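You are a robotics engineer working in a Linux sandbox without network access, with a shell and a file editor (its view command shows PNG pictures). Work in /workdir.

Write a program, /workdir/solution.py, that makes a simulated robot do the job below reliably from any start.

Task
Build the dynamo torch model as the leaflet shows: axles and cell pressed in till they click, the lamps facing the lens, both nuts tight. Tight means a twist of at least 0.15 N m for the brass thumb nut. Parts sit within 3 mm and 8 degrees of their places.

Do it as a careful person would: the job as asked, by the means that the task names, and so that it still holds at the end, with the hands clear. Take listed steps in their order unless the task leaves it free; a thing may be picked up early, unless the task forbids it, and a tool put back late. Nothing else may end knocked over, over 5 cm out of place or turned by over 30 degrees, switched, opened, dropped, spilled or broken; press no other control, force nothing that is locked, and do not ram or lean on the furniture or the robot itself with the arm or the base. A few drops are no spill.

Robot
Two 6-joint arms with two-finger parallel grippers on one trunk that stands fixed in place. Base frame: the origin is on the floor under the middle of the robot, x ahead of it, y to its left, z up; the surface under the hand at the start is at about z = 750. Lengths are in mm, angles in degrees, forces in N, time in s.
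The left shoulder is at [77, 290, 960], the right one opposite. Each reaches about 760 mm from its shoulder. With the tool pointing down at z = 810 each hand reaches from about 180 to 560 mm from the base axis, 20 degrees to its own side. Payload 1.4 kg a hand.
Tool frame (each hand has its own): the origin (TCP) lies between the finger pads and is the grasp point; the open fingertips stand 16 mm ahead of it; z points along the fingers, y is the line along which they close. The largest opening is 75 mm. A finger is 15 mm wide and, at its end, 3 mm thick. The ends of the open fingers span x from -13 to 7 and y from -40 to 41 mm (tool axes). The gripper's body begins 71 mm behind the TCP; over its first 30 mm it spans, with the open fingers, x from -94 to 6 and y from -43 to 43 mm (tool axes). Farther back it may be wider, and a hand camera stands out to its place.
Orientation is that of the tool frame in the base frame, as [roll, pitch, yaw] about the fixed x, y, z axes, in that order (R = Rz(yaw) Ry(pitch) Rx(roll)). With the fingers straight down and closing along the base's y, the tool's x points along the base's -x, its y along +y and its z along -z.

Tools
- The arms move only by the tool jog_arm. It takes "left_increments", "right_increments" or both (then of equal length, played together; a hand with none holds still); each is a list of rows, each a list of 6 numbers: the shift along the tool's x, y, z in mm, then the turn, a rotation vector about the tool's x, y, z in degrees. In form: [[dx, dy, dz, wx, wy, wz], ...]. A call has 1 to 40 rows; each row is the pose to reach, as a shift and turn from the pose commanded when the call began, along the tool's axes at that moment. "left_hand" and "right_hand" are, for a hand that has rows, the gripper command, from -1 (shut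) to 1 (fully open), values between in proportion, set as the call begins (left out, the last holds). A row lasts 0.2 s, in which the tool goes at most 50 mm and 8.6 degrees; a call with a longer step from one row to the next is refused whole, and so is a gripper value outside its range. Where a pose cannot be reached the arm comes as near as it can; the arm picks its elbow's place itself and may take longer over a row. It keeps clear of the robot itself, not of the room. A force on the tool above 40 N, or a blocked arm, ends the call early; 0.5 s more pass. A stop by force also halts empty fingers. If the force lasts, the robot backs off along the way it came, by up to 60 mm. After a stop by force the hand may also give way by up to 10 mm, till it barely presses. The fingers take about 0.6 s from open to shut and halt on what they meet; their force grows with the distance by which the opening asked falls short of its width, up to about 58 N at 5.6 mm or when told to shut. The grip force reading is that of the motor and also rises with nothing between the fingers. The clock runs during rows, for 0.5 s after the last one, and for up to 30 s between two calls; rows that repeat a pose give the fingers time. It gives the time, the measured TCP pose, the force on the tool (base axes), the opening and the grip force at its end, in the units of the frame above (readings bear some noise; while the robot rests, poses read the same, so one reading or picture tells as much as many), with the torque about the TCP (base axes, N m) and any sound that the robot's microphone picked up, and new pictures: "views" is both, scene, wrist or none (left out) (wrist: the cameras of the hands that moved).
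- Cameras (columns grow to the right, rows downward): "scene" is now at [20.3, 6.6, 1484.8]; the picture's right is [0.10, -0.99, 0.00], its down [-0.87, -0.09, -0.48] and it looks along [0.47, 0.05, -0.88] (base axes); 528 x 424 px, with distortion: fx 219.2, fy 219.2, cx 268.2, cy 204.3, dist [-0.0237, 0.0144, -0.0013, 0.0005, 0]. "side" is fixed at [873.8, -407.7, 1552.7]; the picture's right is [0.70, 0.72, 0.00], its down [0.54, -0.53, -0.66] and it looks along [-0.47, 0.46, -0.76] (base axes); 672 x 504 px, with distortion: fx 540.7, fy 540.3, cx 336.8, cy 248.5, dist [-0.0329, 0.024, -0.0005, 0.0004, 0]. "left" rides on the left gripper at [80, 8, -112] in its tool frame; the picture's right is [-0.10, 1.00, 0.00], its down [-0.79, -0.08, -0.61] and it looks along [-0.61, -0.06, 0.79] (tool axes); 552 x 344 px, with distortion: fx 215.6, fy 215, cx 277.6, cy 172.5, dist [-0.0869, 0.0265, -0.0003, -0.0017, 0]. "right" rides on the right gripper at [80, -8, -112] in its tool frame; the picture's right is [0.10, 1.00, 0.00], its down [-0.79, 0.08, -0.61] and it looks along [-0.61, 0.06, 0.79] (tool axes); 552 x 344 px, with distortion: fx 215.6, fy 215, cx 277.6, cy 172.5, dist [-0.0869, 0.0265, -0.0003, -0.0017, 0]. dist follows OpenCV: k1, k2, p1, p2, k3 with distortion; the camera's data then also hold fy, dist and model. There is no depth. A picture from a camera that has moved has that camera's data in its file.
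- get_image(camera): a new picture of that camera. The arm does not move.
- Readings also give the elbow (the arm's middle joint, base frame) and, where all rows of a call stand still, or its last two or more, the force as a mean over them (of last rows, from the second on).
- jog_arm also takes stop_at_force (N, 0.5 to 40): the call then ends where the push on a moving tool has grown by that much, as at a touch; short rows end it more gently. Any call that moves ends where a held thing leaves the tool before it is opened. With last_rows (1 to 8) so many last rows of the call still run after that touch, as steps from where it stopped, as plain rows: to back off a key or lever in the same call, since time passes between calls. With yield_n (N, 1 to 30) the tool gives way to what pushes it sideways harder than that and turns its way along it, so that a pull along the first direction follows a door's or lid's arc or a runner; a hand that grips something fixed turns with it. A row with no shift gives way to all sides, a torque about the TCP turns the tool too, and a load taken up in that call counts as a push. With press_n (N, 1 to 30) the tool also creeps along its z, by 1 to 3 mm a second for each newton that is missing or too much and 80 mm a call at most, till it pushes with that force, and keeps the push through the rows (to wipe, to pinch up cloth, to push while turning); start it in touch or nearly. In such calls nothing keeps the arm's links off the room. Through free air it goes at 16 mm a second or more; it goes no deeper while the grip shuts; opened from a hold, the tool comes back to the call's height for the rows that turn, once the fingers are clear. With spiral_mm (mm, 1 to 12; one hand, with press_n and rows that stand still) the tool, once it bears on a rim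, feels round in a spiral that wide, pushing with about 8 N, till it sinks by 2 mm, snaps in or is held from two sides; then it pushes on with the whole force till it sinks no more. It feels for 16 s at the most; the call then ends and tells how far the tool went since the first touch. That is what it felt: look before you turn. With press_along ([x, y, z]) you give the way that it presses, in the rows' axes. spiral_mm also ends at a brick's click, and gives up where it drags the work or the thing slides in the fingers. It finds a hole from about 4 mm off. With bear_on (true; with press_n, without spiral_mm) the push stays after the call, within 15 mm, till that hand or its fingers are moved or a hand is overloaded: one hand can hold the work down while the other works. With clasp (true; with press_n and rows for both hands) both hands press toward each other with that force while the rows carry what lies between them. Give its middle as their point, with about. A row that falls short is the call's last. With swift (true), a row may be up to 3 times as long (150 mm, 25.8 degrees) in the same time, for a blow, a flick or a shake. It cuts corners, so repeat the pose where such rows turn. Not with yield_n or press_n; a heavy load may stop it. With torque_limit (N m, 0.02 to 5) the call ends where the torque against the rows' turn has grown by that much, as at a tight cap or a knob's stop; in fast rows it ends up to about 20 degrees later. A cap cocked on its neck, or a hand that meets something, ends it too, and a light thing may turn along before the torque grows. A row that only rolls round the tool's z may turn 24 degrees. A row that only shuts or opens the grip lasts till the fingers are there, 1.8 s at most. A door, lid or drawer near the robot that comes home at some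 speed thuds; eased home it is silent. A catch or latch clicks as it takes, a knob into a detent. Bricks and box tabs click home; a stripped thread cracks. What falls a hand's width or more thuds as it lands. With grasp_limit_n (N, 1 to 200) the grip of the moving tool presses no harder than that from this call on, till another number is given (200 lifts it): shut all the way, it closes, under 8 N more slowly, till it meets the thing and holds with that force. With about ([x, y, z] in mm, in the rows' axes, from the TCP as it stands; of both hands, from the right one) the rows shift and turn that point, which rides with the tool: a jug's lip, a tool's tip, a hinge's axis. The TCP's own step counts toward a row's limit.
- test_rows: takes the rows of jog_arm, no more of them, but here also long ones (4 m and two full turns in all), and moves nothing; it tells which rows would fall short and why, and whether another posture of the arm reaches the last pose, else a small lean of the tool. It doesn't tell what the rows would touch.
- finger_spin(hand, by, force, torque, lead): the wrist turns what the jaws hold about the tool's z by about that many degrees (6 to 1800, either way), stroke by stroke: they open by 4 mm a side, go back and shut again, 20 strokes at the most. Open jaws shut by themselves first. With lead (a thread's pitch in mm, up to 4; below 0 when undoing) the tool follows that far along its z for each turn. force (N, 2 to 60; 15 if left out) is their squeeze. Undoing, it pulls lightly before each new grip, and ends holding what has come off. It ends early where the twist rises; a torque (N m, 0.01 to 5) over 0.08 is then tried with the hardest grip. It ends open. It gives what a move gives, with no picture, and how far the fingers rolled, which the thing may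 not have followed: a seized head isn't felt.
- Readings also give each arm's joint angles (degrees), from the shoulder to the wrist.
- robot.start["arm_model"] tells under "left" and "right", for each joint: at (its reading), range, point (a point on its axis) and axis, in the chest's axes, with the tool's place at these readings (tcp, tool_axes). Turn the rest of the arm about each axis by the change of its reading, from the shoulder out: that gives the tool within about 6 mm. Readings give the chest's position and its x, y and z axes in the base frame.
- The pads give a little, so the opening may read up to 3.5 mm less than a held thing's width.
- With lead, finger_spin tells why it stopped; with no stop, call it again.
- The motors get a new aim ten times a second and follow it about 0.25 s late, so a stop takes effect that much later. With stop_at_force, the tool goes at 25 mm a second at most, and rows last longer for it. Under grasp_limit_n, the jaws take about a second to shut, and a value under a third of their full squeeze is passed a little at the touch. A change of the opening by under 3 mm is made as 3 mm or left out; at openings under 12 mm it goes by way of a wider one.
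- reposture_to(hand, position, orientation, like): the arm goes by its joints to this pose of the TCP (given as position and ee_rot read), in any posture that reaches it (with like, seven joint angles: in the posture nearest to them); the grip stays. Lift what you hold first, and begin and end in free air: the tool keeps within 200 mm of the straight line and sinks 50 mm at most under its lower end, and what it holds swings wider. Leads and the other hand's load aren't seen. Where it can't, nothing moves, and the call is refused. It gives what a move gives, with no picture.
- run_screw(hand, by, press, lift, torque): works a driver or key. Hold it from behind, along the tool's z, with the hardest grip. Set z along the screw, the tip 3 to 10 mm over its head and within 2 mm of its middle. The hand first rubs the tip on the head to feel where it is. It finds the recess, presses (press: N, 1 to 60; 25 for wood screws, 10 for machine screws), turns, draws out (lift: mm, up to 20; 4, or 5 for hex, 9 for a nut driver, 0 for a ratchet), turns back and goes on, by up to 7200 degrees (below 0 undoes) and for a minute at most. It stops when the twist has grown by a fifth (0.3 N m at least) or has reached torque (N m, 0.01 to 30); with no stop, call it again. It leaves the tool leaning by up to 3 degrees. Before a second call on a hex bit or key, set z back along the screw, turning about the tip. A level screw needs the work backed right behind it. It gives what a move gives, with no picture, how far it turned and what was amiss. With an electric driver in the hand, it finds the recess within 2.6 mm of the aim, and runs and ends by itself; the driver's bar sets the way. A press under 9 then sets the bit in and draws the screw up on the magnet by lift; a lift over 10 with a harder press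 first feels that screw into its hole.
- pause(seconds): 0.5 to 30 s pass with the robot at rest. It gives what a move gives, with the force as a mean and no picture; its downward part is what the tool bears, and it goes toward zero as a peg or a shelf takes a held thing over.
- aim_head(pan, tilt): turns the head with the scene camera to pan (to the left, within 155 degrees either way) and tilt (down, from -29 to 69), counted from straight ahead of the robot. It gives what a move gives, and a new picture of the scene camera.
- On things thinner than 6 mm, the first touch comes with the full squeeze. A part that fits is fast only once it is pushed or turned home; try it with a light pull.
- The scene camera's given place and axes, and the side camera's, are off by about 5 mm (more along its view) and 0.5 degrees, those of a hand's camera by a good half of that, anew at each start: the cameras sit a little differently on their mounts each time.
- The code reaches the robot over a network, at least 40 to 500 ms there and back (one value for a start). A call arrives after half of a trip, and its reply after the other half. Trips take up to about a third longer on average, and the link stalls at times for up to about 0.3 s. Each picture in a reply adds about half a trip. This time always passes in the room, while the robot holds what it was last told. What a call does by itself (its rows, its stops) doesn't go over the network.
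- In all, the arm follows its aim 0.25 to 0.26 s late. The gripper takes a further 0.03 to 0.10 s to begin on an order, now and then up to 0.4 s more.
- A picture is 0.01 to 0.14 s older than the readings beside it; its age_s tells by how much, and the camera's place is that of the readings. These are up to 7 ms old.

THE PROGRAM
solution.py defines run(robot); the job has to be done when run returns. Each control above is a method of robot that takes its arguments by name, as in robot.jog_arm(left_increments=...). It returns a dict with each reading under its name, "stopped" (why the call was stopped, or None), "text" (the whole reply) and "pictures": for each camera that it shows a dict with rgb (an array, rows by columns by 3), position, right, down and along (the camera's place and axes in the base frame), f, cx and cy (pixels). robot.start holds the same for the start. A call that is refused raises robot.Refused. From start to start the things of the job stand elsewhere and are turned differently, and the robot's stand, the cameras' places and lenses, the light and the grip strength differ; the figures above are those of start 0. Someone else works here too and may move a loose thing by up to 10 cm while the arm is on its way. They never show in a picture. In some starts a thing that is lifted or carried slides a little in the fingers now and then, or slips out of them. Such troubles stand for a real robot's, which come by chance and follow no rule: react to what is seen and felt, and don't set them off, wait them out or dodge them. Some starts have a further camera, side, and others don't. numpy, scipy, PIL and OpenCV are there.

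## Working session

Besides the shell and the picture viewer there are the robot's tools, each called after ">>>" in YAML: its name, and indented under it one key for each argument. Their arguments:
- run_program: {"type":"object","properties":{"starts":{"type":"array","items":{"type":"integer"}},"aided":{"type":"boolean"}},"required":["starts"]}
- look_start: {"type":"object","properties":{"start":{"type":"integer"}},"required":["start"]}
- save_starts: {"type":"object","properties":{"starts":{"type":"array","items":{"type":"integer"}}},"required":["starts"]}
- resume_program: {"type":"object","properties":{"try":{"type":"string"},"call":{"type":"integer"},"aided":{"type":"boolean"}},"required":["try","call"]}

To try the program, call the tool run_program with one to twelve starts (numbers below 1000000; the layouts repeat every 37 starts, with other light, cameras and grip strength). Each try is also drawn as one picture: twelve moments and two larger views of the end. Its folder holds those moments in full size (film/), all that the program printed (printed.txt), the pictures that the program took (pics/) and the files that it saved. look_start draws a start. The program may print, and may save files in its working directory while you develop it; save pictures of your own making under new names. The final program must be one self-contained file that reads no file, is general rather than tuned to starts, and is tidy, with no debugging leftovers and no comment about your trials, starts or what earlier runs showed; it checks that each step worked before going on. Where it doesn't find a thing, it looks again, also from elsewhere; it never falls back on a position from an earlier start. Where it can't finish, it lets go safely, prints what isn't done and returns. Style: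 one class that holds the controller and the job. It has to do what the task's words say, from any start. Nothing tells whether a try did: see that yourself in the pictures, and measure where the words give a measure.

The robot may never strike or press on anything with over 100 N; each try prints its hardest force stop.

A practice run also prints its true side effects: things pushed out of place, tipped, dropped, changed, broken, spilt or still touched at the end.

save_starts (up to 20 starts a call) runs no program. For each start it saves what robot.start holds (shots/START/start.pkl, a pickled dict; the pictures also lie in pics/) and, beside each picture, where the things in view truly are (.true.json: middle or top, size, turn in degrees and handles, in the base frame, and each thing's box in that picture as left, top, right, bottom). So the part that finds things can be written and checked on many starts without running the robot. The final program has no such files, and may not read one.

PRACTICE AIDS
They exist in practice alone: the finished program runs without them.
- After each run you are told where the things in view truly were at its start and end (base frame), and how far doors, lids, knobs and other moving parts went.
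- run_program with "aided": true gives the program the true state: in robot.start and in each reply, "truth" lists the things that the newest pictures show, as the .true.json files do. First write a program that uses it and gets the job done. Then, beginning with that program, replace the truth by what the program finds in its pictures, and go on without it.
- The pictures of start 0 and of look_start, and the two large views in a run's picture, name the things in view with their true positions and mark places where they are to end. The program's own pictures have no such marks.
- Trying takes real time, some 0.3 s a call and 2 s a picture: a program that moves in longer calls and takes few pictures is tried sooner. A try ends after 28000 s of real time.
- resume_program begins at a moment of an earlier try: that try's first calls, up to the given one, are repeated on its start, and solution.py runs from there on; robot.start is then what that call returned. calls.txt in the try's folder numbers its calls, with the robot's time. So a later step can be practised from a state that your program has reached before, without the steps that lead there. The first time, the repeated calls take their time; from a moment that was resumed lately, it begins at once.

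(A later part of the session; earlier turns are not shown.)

```bash
cd /workdir; cat src/g_parts.py src/g_plan.py
```

```text
# ---------------------------------------------------------------- finding parts

LEVELS = (5, 11, 19, 33)
GROUNDS = (TABLE, BOARD[0], CASE[0], CASE[1])


def tint(colours):
    """A colour's hue and saturation, whatever its brightness."""
    logs = np.log(np.asarray(colours, np.float32) + 15)
    return logs[..., ::2] - logs[..., 1:2]


def board_gain(views, board, case):
    """The gains that make a camera show the board in its standard colour."""
    grid = carry(board, make_grid((0, 0), (150, 360), 8))
    bare = (np.abs(carry(inverse(case), grid)[..., :2]) > (170, 95)).any(-1)
    seen = []
    for view in views:
        pixels = project(view, grid)
        shown = in_sight(view, pixels) & bare
        if shown.sum() > 50:
            seen.append(np.percentile(sample(view, pixels)[shown] / view.gain, 75, axis=0))
    return (COLOURS["board"] / np.median(seen, axis=0)).astype(np.float32)


def strangeness(view, solids):
    """At every other pixel: how unlike the bare ground it is (0 to 1), or NaN where a known thing covers it."""
    rows, columns = view.rgb.shape[:2]
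    pixels = np.stack(np.meshgrid(np.arange(0.5, columns, 2), np.arange(0.5, rows, 2)), -1)
    _, which, normal = cast(solids, view.pose[:3, 3], rays_of(view, pixels.reshape(-1, 2)))
    ground = np.array([COLOURS[solid.colour] for solid, _ in solids], np.float32)[which]
    bare = (normal[:, 2] > 0.9) & np.array([any(solid is g for g in GROUNDS) for solid, _ in solids])[which]
    ground, bare = ground.reshape(pixels.shape[:2] + (3,)), bare.reshape(pixels.shape[:2])
    colours = sample(view, pixels)
    light = np.log((colours.sum(-1) + 30) / (ground.sum(-1) + 30))
    grain = cv2.morphologyEx(light, cv2.MORPH_GRADIENT, np.ones((3, 3), np.uint8))
    hue = length(tint(colours) - tint(ground)) - np.maximum(0.08, 0.4 * length(tint(ground)))
    strange = np.maximum.reduce([hue / 0.12, (-light - 0.6) / 0.5, np.minimum((grain - 0.08) / 0.2, 0.8)])
    bare = cv2.erode((bare & in_sight(view, pixels, 0)).astype(np.uint8), np.ones((3, 3), np.uint8)) > 0
    return np.where(bare, np.clip(strange, 0, 1), np.nan).astype(np.float32)


def evidence(views, solids, grid):
    """For points at several levels over a grid: how much all pictures agree on a thing there, and its colour."""
    points = np.concatenate([grid + Z * level for level in LEVELS])
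    total, seen, colour = 0, 0.3, 0
    for view in views:
        pixels = project(view, points)
        strange = cv2.remap(strangeness(view, solids), (pixels / 2 - 0.25).astype(np.float32), None, cv2.INTER_NEAREST,
                            borderValue=np.nan)
        weight = np.isfinite(strange) * np.minimum(280 / length(points - view.pose[:3, 3]), 1) ** 3
        strange = weight * np.nan_to_num(strange)
        total, seen, colour = total + strange, seen + weight, colour + strange[..., None] * sample(view, pixels)
    shape = (len(LEVELS),) + grid.shape[:2]
    return (total / seen).reshape(shape), (colour / (total[..., None] + 1e-6)).reshape(shape + (3,))


def likeness(colours, name):
    """How much colours are like a named one (0 to 1)."""
    wanted = np.array(COLOURS["silver" if name == "steel" else name], np.float32)
    vivid = length(tint(wanted))
    hue = length(tint(colours) - tint(wanted)) / (0.15 + 0.35 * vivid + 0.1 * (name == "black"))
    light = np.log((colours.sum(-1) + 60) / (wanted.sum() + 60)) / (0.4 if name == "black" else 0.8)
    return np.exp(-(hue ** 2 + (np.maximum(light, 0) if name == "black" else light) ** 2) / 2)


def likely_places(kind, strange, colour, grid, count):
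    """The places on a grid that look most like a kind of part; long streaks are edges and shadows."""
    cell = length(grid[1, 0, :2] - grid[0, 0, :2])
    merit = (strange ** 2 * likeness(colour, kind.colour)).max(0).astype(np.float32)
    streak, smooth = int((2 * kind.radius + 25) / cell), cv2.GaussianBlur(merit, None, 0.8)
    merit = smooth - np.maximum(*(cv2.morphologyEx(smooth, cv2.MORPH_OPEN, np.ones(size, np.uint8))
                                  for size in ((1, streak), (streak, 1))))
    merit = cv2.GaussianBlur(merit, None, min(0.4 * kind.radius, 0.5 * kind.radius ** 0.8 + 2) / cell)
    places = []
    for _ in range(count):
        best = np.unravel_index(merit.argmax(), merit.shape)
        if merit[best] > 0.004:
            places.append(grid[best])
        merit[length(grid[..., :2] - grid[best][:2]) < 0.7 * kind.radius + 10] = 0
    return places


def settled(kind, axes, middles, ground):
    """The poses in which a part with these axes touches the ground, with its middle over each place."""
    offsets = (kind.points - kind.middle) @ axes.T
    points = middles[:, None] * (1, 1, 0) + offsets
    lift = (height_at(ground, points) - points[..., 2]).max(1)
    return frames(middles * (1, 1, 0) + lift[:, None] * Z - axes @ kind.middle, axes)


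def attitudes(kind, place, ground):
    """The ways in which a part could rest at a place: flat, or leaning from the edge of what it lies on."""
    ring = np.c_[arc(0.8 * kind.radius, 0, 345, 24), np.zeros(24)]
    slope = height_at(ground, place + ring) @ ring / length(ring).sum()
    leans = [np.eye(3)]
    if 0.6 < length(slope) < 6 and kind.radius < 50:
        leans += [turn(np.cross(unit(slope), Z) * angle) for angle in (18, 34)]
    for axes in kind.attitudes:
        period = 180 if len(kind.twins + kind.lookalikes) > 2 else 360
        for yaw in [0] if kind.round and abs(axes[2, 2]) > 0.9 else np.arange(0, period, 15 if kind.radius < 50 else 7.5):
            for lean in leans[:3 if kind.round and abs(axes[2, 2]) > 0.9 else 2]:
                yield lean @ turn(Z * yaw) @ axes


def colour_match(views, kind, pose, around):
    """How much the pictures show a part's own colours where it should be (0 to 1)."""
    own, match, count = placed(kind.shape, pose), 0.0, 1e-6
    points = carry(pose, kind.middle + (kind.points - kind.middle) * 0.85)[::1 + len(kind.points) // 80]
    for view in views:
        eye, pixels = view.pose[:3, 3], project(view, points)
        which = cast(own + list(around) + view.solids, eye, unit(points - eye))[1]
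        colours = sample(view, pixels[None])[0]
        for number, (solid, _) in enumerate(own):
            shown = (which == number) & in_sight(view, pixels)
            match += 0.7 * shown.sum() if solid.colour == "steel" else likeness(colours[shown], solid.colour).sum()
            count += shown.sum()
    return match / count


def tooth_match(views, kind, pose):
    """How clearly the pictures show a pinion's smooth face and the teeth along its axis (-1 to 1)."""
    ring, radius = np.c_[arc(1, 0, 355, 72), np.zeros(72)], kind.holds[0].width / 2
    rings = np.array([r * ring + share * kind.height * Z for r, share in ((7, 0), (7, 1), (radius, 0.3), (radius, 0.7))])
    rough, smooth = 0.3, 0.3
    for view in views:
        pixels, eye = project(view, carry(pose, rings)), unit(carry(inverse(pose), view.pose[:3, 3]) - kind.middle)
        light = np.log(sample(view, pixels).sum(-1) + 45)
        round_about, side = np.abs(light - np.roll(light, 2, 1)), (ring @ eye > 0.3) & in_sight(view, pixels[2:]).all(0)
        rough += round_about[2:, side].sum() / 2
        smooth += np.abs(light[2] - light[3])[side].sum()
        if abs(eye[2]) > 0.4 and in_sight(view, pixels[:2]).all():
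            face = round_about[int(eye[2] > 0)]
            rough, smooth = rough + 0.04 * len(face) * abs(eye[2]), smooth + face.sum() * abs(eye[2])
    return (rough - smooth) / (rough + smooth)


def nearest_views(views, point, count):
    """The closest pictures of a point, from directions that differ."""
    around = point + 18 * np.array([X, -X, Y, -Y])
    left = [view for view in views if in_sight(view, project(view, around)).sum() >= 3
            and angle_between(point - view.pose[:3, 3], view.pose[:3, 2]) < 48
            and not blocked(STAND, np.eye(4), view.pose[None, :3, 3], point[None], 3).any()]
    chosen = []
    while left and len(chosen) < count:
        def merit(view):
            sight = view.pose[:3, 3] - point
            return 3 * min([angle_between(sight, v.pose[:3, 3] - point) for v in chosen] + [30]) - length(sight)
        chosen.append(left.pop(int(np.argmax([merit(view) for view in left]))))
    return chosen


def near(solids, point, reach):
    """The solids that come within reach of a point."""
    def distance(solid, pose):
        local = carry(inverse(pose), point)
        return length(local - np.clip(local, solid.low, solid.high))

    return [item for item in solids if distance(*item) < reach]


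def mark_evidence(views, kind, pose, around):
    """How surely the pictures show a part's marks where they should be (above 0), or their absence (below 0)."""
    total = 0.0
    for view in views:
        eye = view.pose[:3, 3]
        for mark in kind.marks:
            points = carry(pose, mark.points)
            sight, pixels = points - eye, project(view, points)
            facing = -unit(sight.mean(0)) @ pose[:3, :3] @ mark.normal
            if facing < 0.25 or not in_sight(view, pixels).all():
                continue
            if (cast(around, eye, unit(sight))[0] < length(sight) - 1).mean() < 0.1:
                contrast = np.sqrt((np.abs(mark.weights @ np.log(sample(view, pixels[None])[0] + 15)) ** 2).mean())
                weight = min(1, 2.5 * (facing - 0.2)) * min(1, 240 / length(sight[0])) ** 3
                total += weight * np.clip(1.5 * (contrast / mark.contrast - 1), -1, 1)
    return total


def refine(views, kind, pose, around, spread=(4, 4, 2, 8, 8, 10), spans=(4, 3, 2, 2)):
    """Fits a part to the pictures and rates the fit; good pictures of the right part give a merit of about 1."""
    middle = frame(kind.middle)
    fit = fit_shape(views, rebased(kind.shape, inverse(middle)), pose @ middle, spread, around, spans)
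    if kind.round:
        fit.pose = fit.pose @ flat(0, 0, 0, turn_of(inverse(fit.pose) @ pose)[2])
    fit.pose = fit.pose @ inverse(middle)
    match = colour_match(views, kind, fit.pose, around)
    fit.merit = (fit.share + 2 * fit.weakest) / 2.8 / kind.clarity * min(1, match / 0.55)
    fit.merit *= min(1, fit.count / (10 + 10 * min(len(views), 3)))
    if kind.toothed:
        fit.merit *= min(0.9 + 0.9 * tooth_match(views, kind, fit.pose), 1.15)
    return fit


def rested(kind, pose, ground):
    """The pose in which a part would lie flat on the ground, if it is near to one."""
    up, middle = pose[2, :3], carry(pose, kind.middle)
    ups = np.array([side * axes[2] for axes in kind.attitudes for side in (1, -1)[:len(kind.twins + kind.lookalikes) - 1]])
    if kind.round:
        ups = np.c_[length(ups[:, :2])[:, None] * unit(up[:2]), ups[:, 2]]
    tilts = np.cross(ups @ pose[:3, :3].T, Z)
    best = np.argmax(ups @ up)
    level = settled(kind, turn(unit(tilts[best]) * angle_between(ups[best], up)) @ pose[:3, :3], middle[None], ground)[0]
    floating = carry(level, kind.points)[:, 2].min() - height_at(ground, middle) > 1
    if angle_between(ups[best], up) < 14 and abs(carry(level, kind.middle)[2] - middle[2]) < 4.5 and not floating:
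        return level


def measure(views, kind, pose, around, ground):
    """The fit of a part, lying flat if the pictures allow it, and the way round that its marks show."""
    fit = refine(views, kind, pose, around, spans=(4, 3, 2, 2) if kind.radius < 50 else (6, 4, 3, 2, 2))
    level = rested(kind, fit.pose, ground)
    flat_fit = level is not None and refine(views, kind, level, around, (3, 3, 0.4, 0.01, 0.01, 8), (3, 2, 2))
    if flat_fit and (flat_fit.merit > 0.78 * fit.merit or length(gap(level, fit.pose)[3:]) < 3):
        fit = flat_fit
    fit.level = fit is flat_fit
    ways = sorted(((mark_evidence(views, kind, fit.pose @ other, around) + 0.2 * (fit.pose @ other)[2, 2], k)
                   for k, other in enumerate(kind.lookalikes)), reverse=True)
    fit.pose, fit.lead = fit.pose @ kind.lookalikes[ways[0][1]], ways[0][0] - ways[1][0] if kind.marks else np.inf
    return fit


def recognise(views, kind, place, solids, ground):
    """The best fit of a part that rests near a place."""
    views, around = nearest_views(views, place + 10 * Z, 3), near(solids, place, kind.radius + 90)
    middles, guesses = place + make_grid((0, 0), [7 + 0.4 * kind.radius] * 2, 2 + kind.radius / 25).reshape(-1, 3), []
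    for axes in attitudes(kind, place, ground):
        poses = settled(kind, axes, middles, ground)
        pose = poses[len(poses) // 2]
        scores = scan(views, kind.shape, pose, poses[:, :3, 3] - pose[:3, 3], around, 1.2 + kind.radius / 25)
        pose = poses[scores.argmax()]
        guesses.append((scores.max() + (0.4 * tooth_match(views, kind, pose) if kind.toothed else 0), pose))
    guesses.sort(key=lambda guess: -guess[0])
    return max((measure(views, kind, pose, around, ground) for _, pose in guesses[:4]), key=lambda fit: fit.merit)


# ---------------------------------------------------------------- planning grips

HANDS = ("left", "right")
SPINS = frames(np.zeros(3), spin(Z, np.arange(0, 360, 15)))
JAW_ROOM = 10.0


def spaced(low, high, spacing):
    return np.linspace(low, high, 1 + int(np.ceil((high - low) / spacing)))


def inside_finger(points, margin):
    """Which points of the tool's frame lie within the outline of a finger's face."""
    far = np.interp(points[..., 2], FINGER_FACE[5:0:-1, 1], FINGER_FACE[5:0:-1, 0])
    return (points[..., 2] < FINGERTIP + margin) & (points[..., 0] < 7 + margin) & (points[..., 0] > far - 1.4 * margin)


def grips_of(kind):
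    """All sound ways to pinch a kind of part: the tool's poses in its frame, with their widths and merits."""
    if kind.grips is None:
        found = [grips_on(kind, hold, side, pitch) for hold in kind.holds for side in (0, 180)[:2 - kind.round]
                 for pitch in np.arange(-180, 180, 7.5)]
        kind.grips = Record(**{key: np.concatenate([vars(f)[key] for f in found]) for key in vars(found[0])})
    return kind.grips


def grips_on(kind, hold, side, pitch):
    def inner(low, high, spacing):
        inset = min(0.3 * (high - low), 5)
        return spaced(low + inset, high - inset, spacing)

    roll, x, z, depth = (values.ravel() for values in np.meshgrid(
        (0, -6, 6, -12, 12) if kind is COVER else 0, inner(*hold.across, 15), inner(*hold.heights, 8), (-1, 1, 3, 5.5, 9)))
    axes = turn(Z * side) @ spin(Y, pitch) @ spin(X, roll) @ DOWN
    poses = frames(np.c_[x, 0 * x, z] + axes[:, :, 2] * (depth - FINGERTIP)[:, None], axes)
    face = np.stack(np.meshgrid(spaced(*hold.across, 2), 0, spaced(*hold.heights, 1)), -1).reshape(-1, 3)
    face = face[::1 + len(face) // 300]
    local = (face - poses[:, None, :3, 3]) @ axes
    patch = (np.abs(local[..., 0]) < 6.5) & (local[..., 2] < FINGERTIP - 1) & (local[..., 2] > -12)
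    count = np.maximum(patch.sum(1), 1)
    middle = patch @ face / count[:, None]
    extent = np.sqrt(12 * (patch * length(face - middle[:, None]) ** 2).sum(1) / count)
    arm = length((middle - carry(inverse(hold.pose), kind.middle * (not kind.bore)))[:, :2])
    poses = hold.pose @ poses
    local = (kind.points - poses[:, None, :3, 3]) @ poses[:, :3, :3]
    aside = np.abs(local[..., 1]) - hold.width / 2
    clash = (inside_finger(local, 1.5) & (aside > 1.5) & (aside < 22 + JAW_ROOM)) | (local[..., 2] < -55)
    keep = (extent > 3.5) & ~clash.any(1)
    merit = np.minimum(extent, 16) / 10 + np.minimum(depth, 5) / 15 - arm / 60 - np.abs(roll) / 12
    return Record(poses=poses[keep], widths=np.full(keep.sum(), hold.width), merits=merit[keep])


def variants_of(kind, pose):
    """All poses that look the same as this one."""
    poses = pose @ np.array(kind.twins)
    if kind.round:
        level = heading(pose[2, :2]) if abs(pose[2, 2]) < 0.99 else 0.0
        poses = (pose @ flat(0, 0, 0, level) @ SPINS[:, None] @ np.array(kind.twins)).reshape(-1, 4, 4)
    return poses


def rate_grips(arm, maps, kind, variants, lift, care, daring):
    """The merit of each grip on each variant of a part's pose; -inf where it is out of reach or has no room.

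    care weighs how upright the hand should be; daring is how many millimetres of its margin may be given up.
    """
    grips = grips_of(kind)
    downward = -variants[:, 2, :3] @ grips.poses[:, :3, 2].T
    slanted = np.abs(variants[:, 2, :3] @ grips.poses[:, :3, 1].T)
    which, grip = np.nonzero((downward > 0.2) & (slanted < 0.26))
    tools = variants[which] @ grips.poses[grip]
    room = joint_room(arm.chain, arm.errors, tools)
    room[room > 2] = np.minimum(room[room > 2], joint_room(arm.chain, arm.errors, shifted(tools[room > 2], lift * Z)))
    clear = np.full(len(tools), -np.inf)
    for width in np.unique(grips.widths):
        chosen = (room > 2) & (grips.widths[grip] == width)
        if chosen.any():
            hand = hand_points(width + JAW_ROOM, swept=JAW_ROOM)
            clear[chosen] = clearance(maps, arm.chain, tools[chosen], hand, TIGHT) + daring
    pitch = np.degrees(np.arccos(np.clip(downward[which, grip], -1, 1)))
    grazing = np.clip(0.75 - tools[:, 2, :3] @ unit(arm.mount[:3, 3]), 0, 0.6)
    merit = (np.minimum(room, 16) / 10 + np.minimum(clear, 4) / 6 - care * (pitch / 50) ** 2 - 3 * slanted[which, grip]
             - 2 * grazing)
    merits = np.full(downward.shape, -np.inf)
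    merits[which, grip] = np.where(clear > 0, merit, -np.inf)
    return merits


def link(kind, start, end):
    """The best single move of a part between two rated poses: its hand, its grip and the poses that go with them."""
    merits = start.merits + grips_of(kind).merits + end.merits
    best = np.unravel_index(merits.argmax(), merits.shape)
    return Record(merit=merits[best], hand=HANDS[best[0]], index=best[1], start=start.variants[start.choices[best]],
                  end=end.variants[end.choices[best]])


def risk(merit):
    return 1.3 + np.exp((3.7 - merit) / 1.5)


def safest_way(kind, start, rests, seat, direct):
    """The least total risk from a start to a seat, and the resting places on the way; direct is the merit of none."""
    table = np.array([stop.merits.ravel() for stop in (start, *rests, seat)], np.float32)
    risks = risk(np.array([(table + row + np.tile(grips_of(kind).merits, 2)).max(1) for row in table]))
    risks[0, -1] = risks[-1, 0] = risk(direct)
    totals, before = dijkstra(np.minimum(risks, 1e6), indices=0, return_predecessors=True)
    way, stop = [], before[-1]
    while stop > 0:
        way, stop = [rests[stop - 1]] + way, before[stop]
    return totals[-1], way


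def longest_run(flags):
    """The first index and the length of the longest run of true values round a ring."""
    edges = np.flatnonzero(np.diff(np.r_[0, flags, flags, 0].astype(int)))
    firsts, counts = np.r_[edges[::2], 0], np.r_[edges[1::2] - edges[::2], 0]
    return firsts[counts.argmax()], counts.max()
```

```bash
cd /workdir; cat devjob.py devrun.py build.py ed.py sm.py lg.sh
```

```text
exec(open('/workdir/devrun.py').read())
exec(open('/workdir/dev.py').read().split('from mont import mont')[1].split('def save')[0])
import builtins,resource
CAP=115
NAMES={'lever':'toothed lever','coil':'copper coil','white pinion':'short white pinion','flywheel':'model flywheel','sleeve':'spacer sleeve','switch':'red switch block','reflector':'model reflector','lens':'model lens','cover':'clear cover','axle':'steel axle'}
def print(*a,**k):
    if 'file' in k: builtins.print(*a,**k)
    elif not str(a[0]).startswith('Setback'): builtins.print(*a)
class Counting:
    def __init__(s,robot,n=0): s.r=robot; s.n=n; s.start=robot.start; s.Refused=robot.Refused; s.truth={}; s.until=time.time()+60*CAP
    def __getattr__(s,k):
        def call(**a):
            if time.time()>s.until: raise KeyboardInterrupt('wall cap')
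            try: out=getattr(s.r,k)(**a)
            except s.Refused as e: LOG('   #%d REFUSED'%s.n,k,str(e)[:200]); raise
            s.n+=1
            with open('calls.pkl','ab') as f: pickle.dump((s.n,k,a,{x:y for x,y in out.items() if x not in('pictures','arm_model')}),f)
            for t in out.get('truth',[]): s.truth[t['name']]=(s.n,t)
            if out.get('stopped') or 'heard' in out['text'] or 'reach' in out['text']:
                LOG('   #%d %s t%.0f'%(s.n,k,out['t']),{x:y for x,y in a.items() if 'incr' not in x and x!='press_along'},'|',' / '.join(l for l in out['text'].split('\n') if not l.startswith(('left_','right_','chest','head','t:')) and 'joints allow' not in l)[:260])
            return out
        return call
class B(TorchBuilder):
    last_landing=None
    def shot(s,name,view,items,p,r=70):
        rr=max(8,int(r*215/length(view.pose[:3,3]-p)))
        try: im=draw(view,items,120/rr,around_pt(view,p,rr))
        except Exception: return
        cv2.putText(im,'%d %s'%(s.robot.n,name),(2,12),0,.45,(0,0,255)); os.makedirs('dbg',exist_ok=True); cv2.imwrite('dbg/%04d_%s.jpg'%(s.robot.n,name.replace(' ','_')),im)
    def save(s,**x): os.makedirs('st',exist_ok=True); dump(s,'st/s%04d.pkl'%s.robot.n,**x)
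    def take_stock(s,views):
        s.save(views=[slim(Record(**{**vars(v),'solids':[]})) for v in views]); os.rename('st/s%04d.pkl'%s.robot.n,'st/v%04d.pkl'%s.robot.n)
        super().take_stock(views); LOG('#%d STOCK missing'%s.robot.n,[p.kind.name for p in s.missing()])
    def fit_part(s,step):
        s.save(); LOG(time.strftime('%H:%M'),'#%d t%.0f cpu%.0f STEP %d %s try %d'%(s.robot.n,s.reply['t'],time.process_time(),[x is step for x in s.steps].index(True),step.kind.name,s.setbacks))
        super().fit_part(step)
    def insert(s,way,step): s.save(); super().insert(way,step)
    def plan(s,step): s.t0=time.process_time(); return super().plan(step)
    def true_of(s,kind,p):
        T=[t for t in s.reply.get('truth',[]) if NAMES.get(kind.name,kind.name) in t['name']]
        return [(t['centre'],t.get('tilt',0)) for t in T if length(np.array(t['centre'])-p)<60]
    def note(s,what,**f):
        f=Record(**f); n='#%d'%s.robot.n
        if what=='found': (not f.fits or f.fits[0].merit<SURE) and LOG('found',f.kind.name,[round(float(x.merit),2) for x in f.fits],f.fits and desc(f.kind,f.fits[0]))
        elif what=='holder': f.fit.merit<.7 and LOG('holder',f.kind.name,'%.2f'%f.fit.merit)
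        elif what=='inspected':
            LOG('  ',n,'inspected',f.kind.name,desc(f.kind,f.fit))
            for k,v in enumerate(f.views[:3]): s.shot('insp%d '%k+f.kind.name,v,[(f.kind.shape,f.fit.pose,f.around)],carry(f.fit.pose,f.kind.middle),f.kind.radius+12)
        elif what=='plan':
            w=f.way; g=grips_of(w.part.kind); G=g.poses[w.index]
            LOG(n,'PLAN',w.part.kind.name,w.hand,'SEAT' if w.seats else 'RELAY%d (direct %.1f)'%(len(f.rests),f.direct),'merit %.1f w%.0f'%(w.merit,g.widths[w.index]),'pitch %.0f -> %.0f'%(angle_between((w.start@G)[:3,2],-Z),angle_between((w.end@G)[:3,2],-Z)),'tcp',G[:3,3].round(),'from',w.start[:3,3].round(),'to',w.end[:3,3].round(),'cpu %.1f'%(time.process_time()-s.t0))
        elif what=='engaged': LOG('    ENGAGED',f.count,f.offset.round(1))
        elif what=='lean':
            top=carry(f.fit.pose,54*Z); T=[t for t in s.reply.get('truth',[]) if 'axle' in t['name'] and length(np.array(t['centre'][:2])-top[:2])<25]
            LOG('  ',n,'lean %.2f'%f.fit.share,(top-carry(s.case@f.axle.step.seat,54*Z))[:2],'tilt %.1f'%angle_between(f.fit.pose[:3,2],Z),[t.get('tilt',0) for t in T])
            for k,v in enumerate(f.views): s.shot('lean%d'%k,v,[(AXLE.shape,f.fit.pose,f.around)],top-15*Z,25)
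        elif what=='slid': LOG('    slid',f.offset.round(1),f.force,f.strain.round(1))
        elif what=='landed': s.last_landing=(f.force[2],round(f.strain[2]))
        elif what=='peck': f.offset[2]>-2.5 and LOG('    peck aim',f.aim[[0,1,5]].round(1),'at',f.offset[[0,1,2,5]].round(1),s.last_landing)
        elif what=='sight' or what=='verify':
            m=carry(f.fit.pose,f.part.kind.middle)
            LOG('  ',n,what,'m%.2f'%f.fit.merit,gap(f.fit.pose,f.part.pose).round(1),s.true_of(f.part.kind,m)); s.shot(what+' '+f.part.kind.name,f.view,[(f.part.kind.shape,f.fit.pose,f.around)],m,f.part.kind.radius+15)
        elif what=='closed': LOG('  ',n,'closed',s.opening(f.way.hand),s.reply[f.way.hand+'_grasp_force'])
        elif what=='grip': LOG('  ',n,'grip %.2f n%.0f'%(f.fit.share,f.fit.count),gap(inverse(f.pinch)@f.fit.pose,np.eye(4)).round(1),'slid %.2f'%f.slid.share,gap(inverse(f.pinch)@f.slid.pose,np.eye(4)).round(1) if f.slid.share>f.fit.share+.08 else ''); s.shot('grip',f.view,[(f.shape,f.fit.pose,s.solids())],f.fit.pose[:3,3],55)
        elif what=='case':
            if f.fit.share<.6 or length(f.change)>2:
                LOG('  ',n,'case %.2f'%f.fit.share,f.change.round(1)); s.shot('case',f.view,[(f.shape,f.fit.pose,[])],carry(f.fit.pose,FLOOR*Z),170)
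        elif what=='pressed': LOG('  ',n,'pressed',f.miss.round(1),s.last_landing)
        elif what=='twists': LOG('  ',n,'twists',np.round(f.twists[2:],2))
        elif what=='setback': LOG(n,'SETBACK',f.trouble)
        elif what=='settle': f.count>=6 and LOG('    settle',f.count,f.miss.round(1))
def guarded(b,action):
    try: action()
    except (Exception,KeyboardInterrupt): LOG(traceback.format_exc()); builtins.print(traceback.format_exc()[-200:])
    LOG('END #%d t%.0f cpu%.0f rss%.0f'%(b.robot.n,b.reply['t'],time.process_time(),resource.getrusage(0).ru_maxrss/1000))
def whole(robot):
    b=B(Counting(robot)); guarded(b,b.build)
def resume(robot,path):
    return load(B,'/workdir/runs/'+path,Counting(robot,int(path[-8:-4])))
def go_on(b,last=99):
    def rest():
        for k,step in enumerate(b.steps):
            if k<=last and not step.done and not b.persist(b.fit_part,step): break
        b.save(); b.persist(b.clear_hands); builtins.print('undone',[k for k,s in enumerate(b.steps) if not s.done])
    guarded(b,rest)

NEEDS={3:[1],4:[0],5:[2],6:[3],7:[4],8:[6],16:[14,15],17:[16],18:[16]}
def tolerant(b,tries=6,skip=()):
    def attempt(action,*a):
        for b.setbacks in range(tries):
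            try:
                if b.setbacks: b.draw_back()
                action(*a); return True
            except (Setback,b.robot.Refused) as e: LOG('#%d SETBACK'%b.robot.n,e)
            except Exception: LOG('#%d SETBACK BUG'%b.robot.n,traceback.format_exc()); return False
    def job():
        if b.case is not None or attempt(b.prepare):
            for k,step in enumerate(b.steps):
                if k in skip or step.done or not all(b.steps[j].done for j in NEEDS.get(k,())): continue
                if not attempt(b.fit_part,step):
                    LOG('#%d GAVE UP'%b.robot.n,k,step.kind.name); b.save(); attempt(b.draw_back); attempt(b.clear_hands)
        attempt(b.clear_hands); b.save()
    guarded(b,job); builtins.print('undone',[k for k,s in enumerate(b.steps) if not s.done])
START=int(os.getcwd().split('start')[-1]) if '_start' in os.getcwd() else None
def warm(robot,run='044',cls=None):
    """the state after the stock of an earlier run of this start, at time 0"""
    f=sorted(glob.glob('/workdir/runs/%s_start%d/st/s*.pkl'%(run,START)))[0]
    b=load(cls or B,f,Counting(robot)); b.setbacks=0
    for hand,arm in b.arms.items(): arm.strain=np.zeros(6); arm.command=b.read(hand)
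    for hand,arm in b.arms.items(): b.follow(hand,np.linspace(b.angles(hand),backward(arm.chain,b.park_pose(hand)),40))
    return b

def calls(run):
    out=[]
    with open('/workdir/runs/%s/calls.pkl'%run,'rb') as f:
        try:
            while True: out.append(pickle.load(f))
        except EOFError: return out
"""dev harness: runs src/*.py with logging"""
import glob,pickle,time,os,sys,traceback
import numpy as np,cv2
cv2.setNumThreads(1)
np.set_printoptions(precision=2,suppress=True,linewidth=170)
exec(open('/workdir/build.py').read()); exec(compile(build(),'/workdir/core.py','exec'))
def slim(v):
    d=dict(vars(v)); d['rgb']=np.clip(d['rgb'],0,255).astype(np.uint8); d['hidden']=None if d['hidden'] is None else np.packbits(d['hidden'],axis=1); return d
def fat(d):
    v=Record(**d); v.gain=d.get('gain',np.ones(3,np.float32)); v.hidden=None if v.hidden is None else np.unpackbits(v.hidden,axis=1)[:,:v.rgb.shape[1]]>0; return v
KINDS={k.name:k for k in SEARCH_ORDER}
class _P(pickle.Pickler):
    def persistent_id(s,o):
        if isinstance(o,Record) and 'lookalikes' in vars(o): return o.name
class _U(pickle.Unpickler):
    def persistent_load(s,n): return KINDS[n]
def dump(b,name,**extra):
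    d={k:v for k,v in vars(b).items() if k not in('robot','maps','sky','reply','log','note','send','views')}
    d['reply']={k:v for k,v in b.reply.items() if k!='pictures'}; d['fmt']=2
    d.update(extra)
    with open(name,'wb') as f: _P(f).dump(d)
def load(cls,name,robot=None):
    d=_U(open(name,'rb')).load(); b=cls.__new__(cls); vars(b).update(d); b.robot=robot
    if robot is not None: b.reply=robot.start
    if d.get('fmt')!=2:
        b.steps=[make_step(*e) for e in LEAFLET]
        base=dict(certain=True,last=None,way=None,width=0.,checked=True,level=True,failures=0)
        b.parts=[Record(**{**base,**p,'kind':KINDS[p['kind']],'step':None if p['step'] is None else b.steps[p['step']]}) for p in d['parts']]
        b.arms={h:Record(**{**a,'part':None if a['part'] is None else b.parts[a['part']]}) for h,a in d['arms'].items()}
        b.clicked,b.case_lost,b.setbacks,b.dice=False,False,0,np.random.default_rng(0)
        for a in b.arms.values(): vars(a).setdefault('strain',np.zeros(6))
        for p in b.parts:
            if p.step is not None: p.step.part=p; p.step.done=True
    else:
        for s,e in zip(b.steps,LEAFLET):
            for k,v in vars(make_step(*e)).items():
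                if k not in('part','done'): setattr(s,k,v)
    for p in b.parts: vars(p).setdefault('certain',True); vars(p).setdefault('stations',[])
    if 'views' in d: b.views=[fat(v) for v in d['views']]
    b.map_room(); return b
def LOG(*a):
    with open('log.txt','a') as f: print(*a,file=f)
def desc(k,f): return 'm%.2f %s t%.0f %s%s'%(f.merit,carry(f.pose,k.middle).round(),np.degrees(np.arccos(np.clip(f.pose[2,2],-1,1))),'flat' if getattr(f,'level',0) else '','' if not np.isfinite(getattr(f,'lead',np.inf)) else ' lead %.1f'%f.lead)
import glob,os
def build():
    text=''.join(open(f).read() for f in sorted(glob.glob('/workdir/src/*.py')))
    if not os.path.exists('/workdir/core.py') or open('/workdir/core.py').read()!=text:
        tmp='/workdir/core.%d.tmp'%os.getpid(); open(tmp,'w').write(text); os.replace(tmp,'/workdir/core.py')
    return text
def sub(f,a,b):
    f='/workdir/src/'+f; s=open(f).read(); assert s.count(a)==1,(f,a,s.count(a)); open(f,'w').write(s.replace(a,b))
def between(f,a,b,new):
    f='/workdir/src/'+f; s=open(f).read(); i=s.index(a); j=s.index(b,i) if b else len(s); open(f,'w').write(s[:i]+new+s[j:])
import sys,glob,re,itertools
for d in sorted(glob.glob('runs/%s_start*'%sys.argv[1]),key=lambda d:int(d.split('start')[1])):
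    L=[re.sub(r'SETBACK |the ','',l.strip())[:60] for l in open(d+'/log.txt') if re.search('SETBACK|GAVE|END|Error',l)]
    out=[]
    for k,g in itertools.groupby(L,key=lambda l:l.split(' ',1)[1]):
        g=list(g); out.append(g[0]+(' x%d'%len(g) if len(g)>1 else ''))
    print(d.split('start')[1]+':','; '.join(out[:22]+out[22:][-1:]))
#!/bin/bash
# lg.sh RUN START FROM TO : log lines between call numbers
awk -v a=$3 -v b=$4 '{ if (match($0,/#[0-9]+/)) n=substr($0,RSTART+1,RLENGTH-1)+0; if (n>=a && n<=b) print }' /workdir/runs/$1_start$2/log.txt | cut -c1-${5:-230}
[ctx7] batch 044 = first 12-start aided batch with tolerant() harness
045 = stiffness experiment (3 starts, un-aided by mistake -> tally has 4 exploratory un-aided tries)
```

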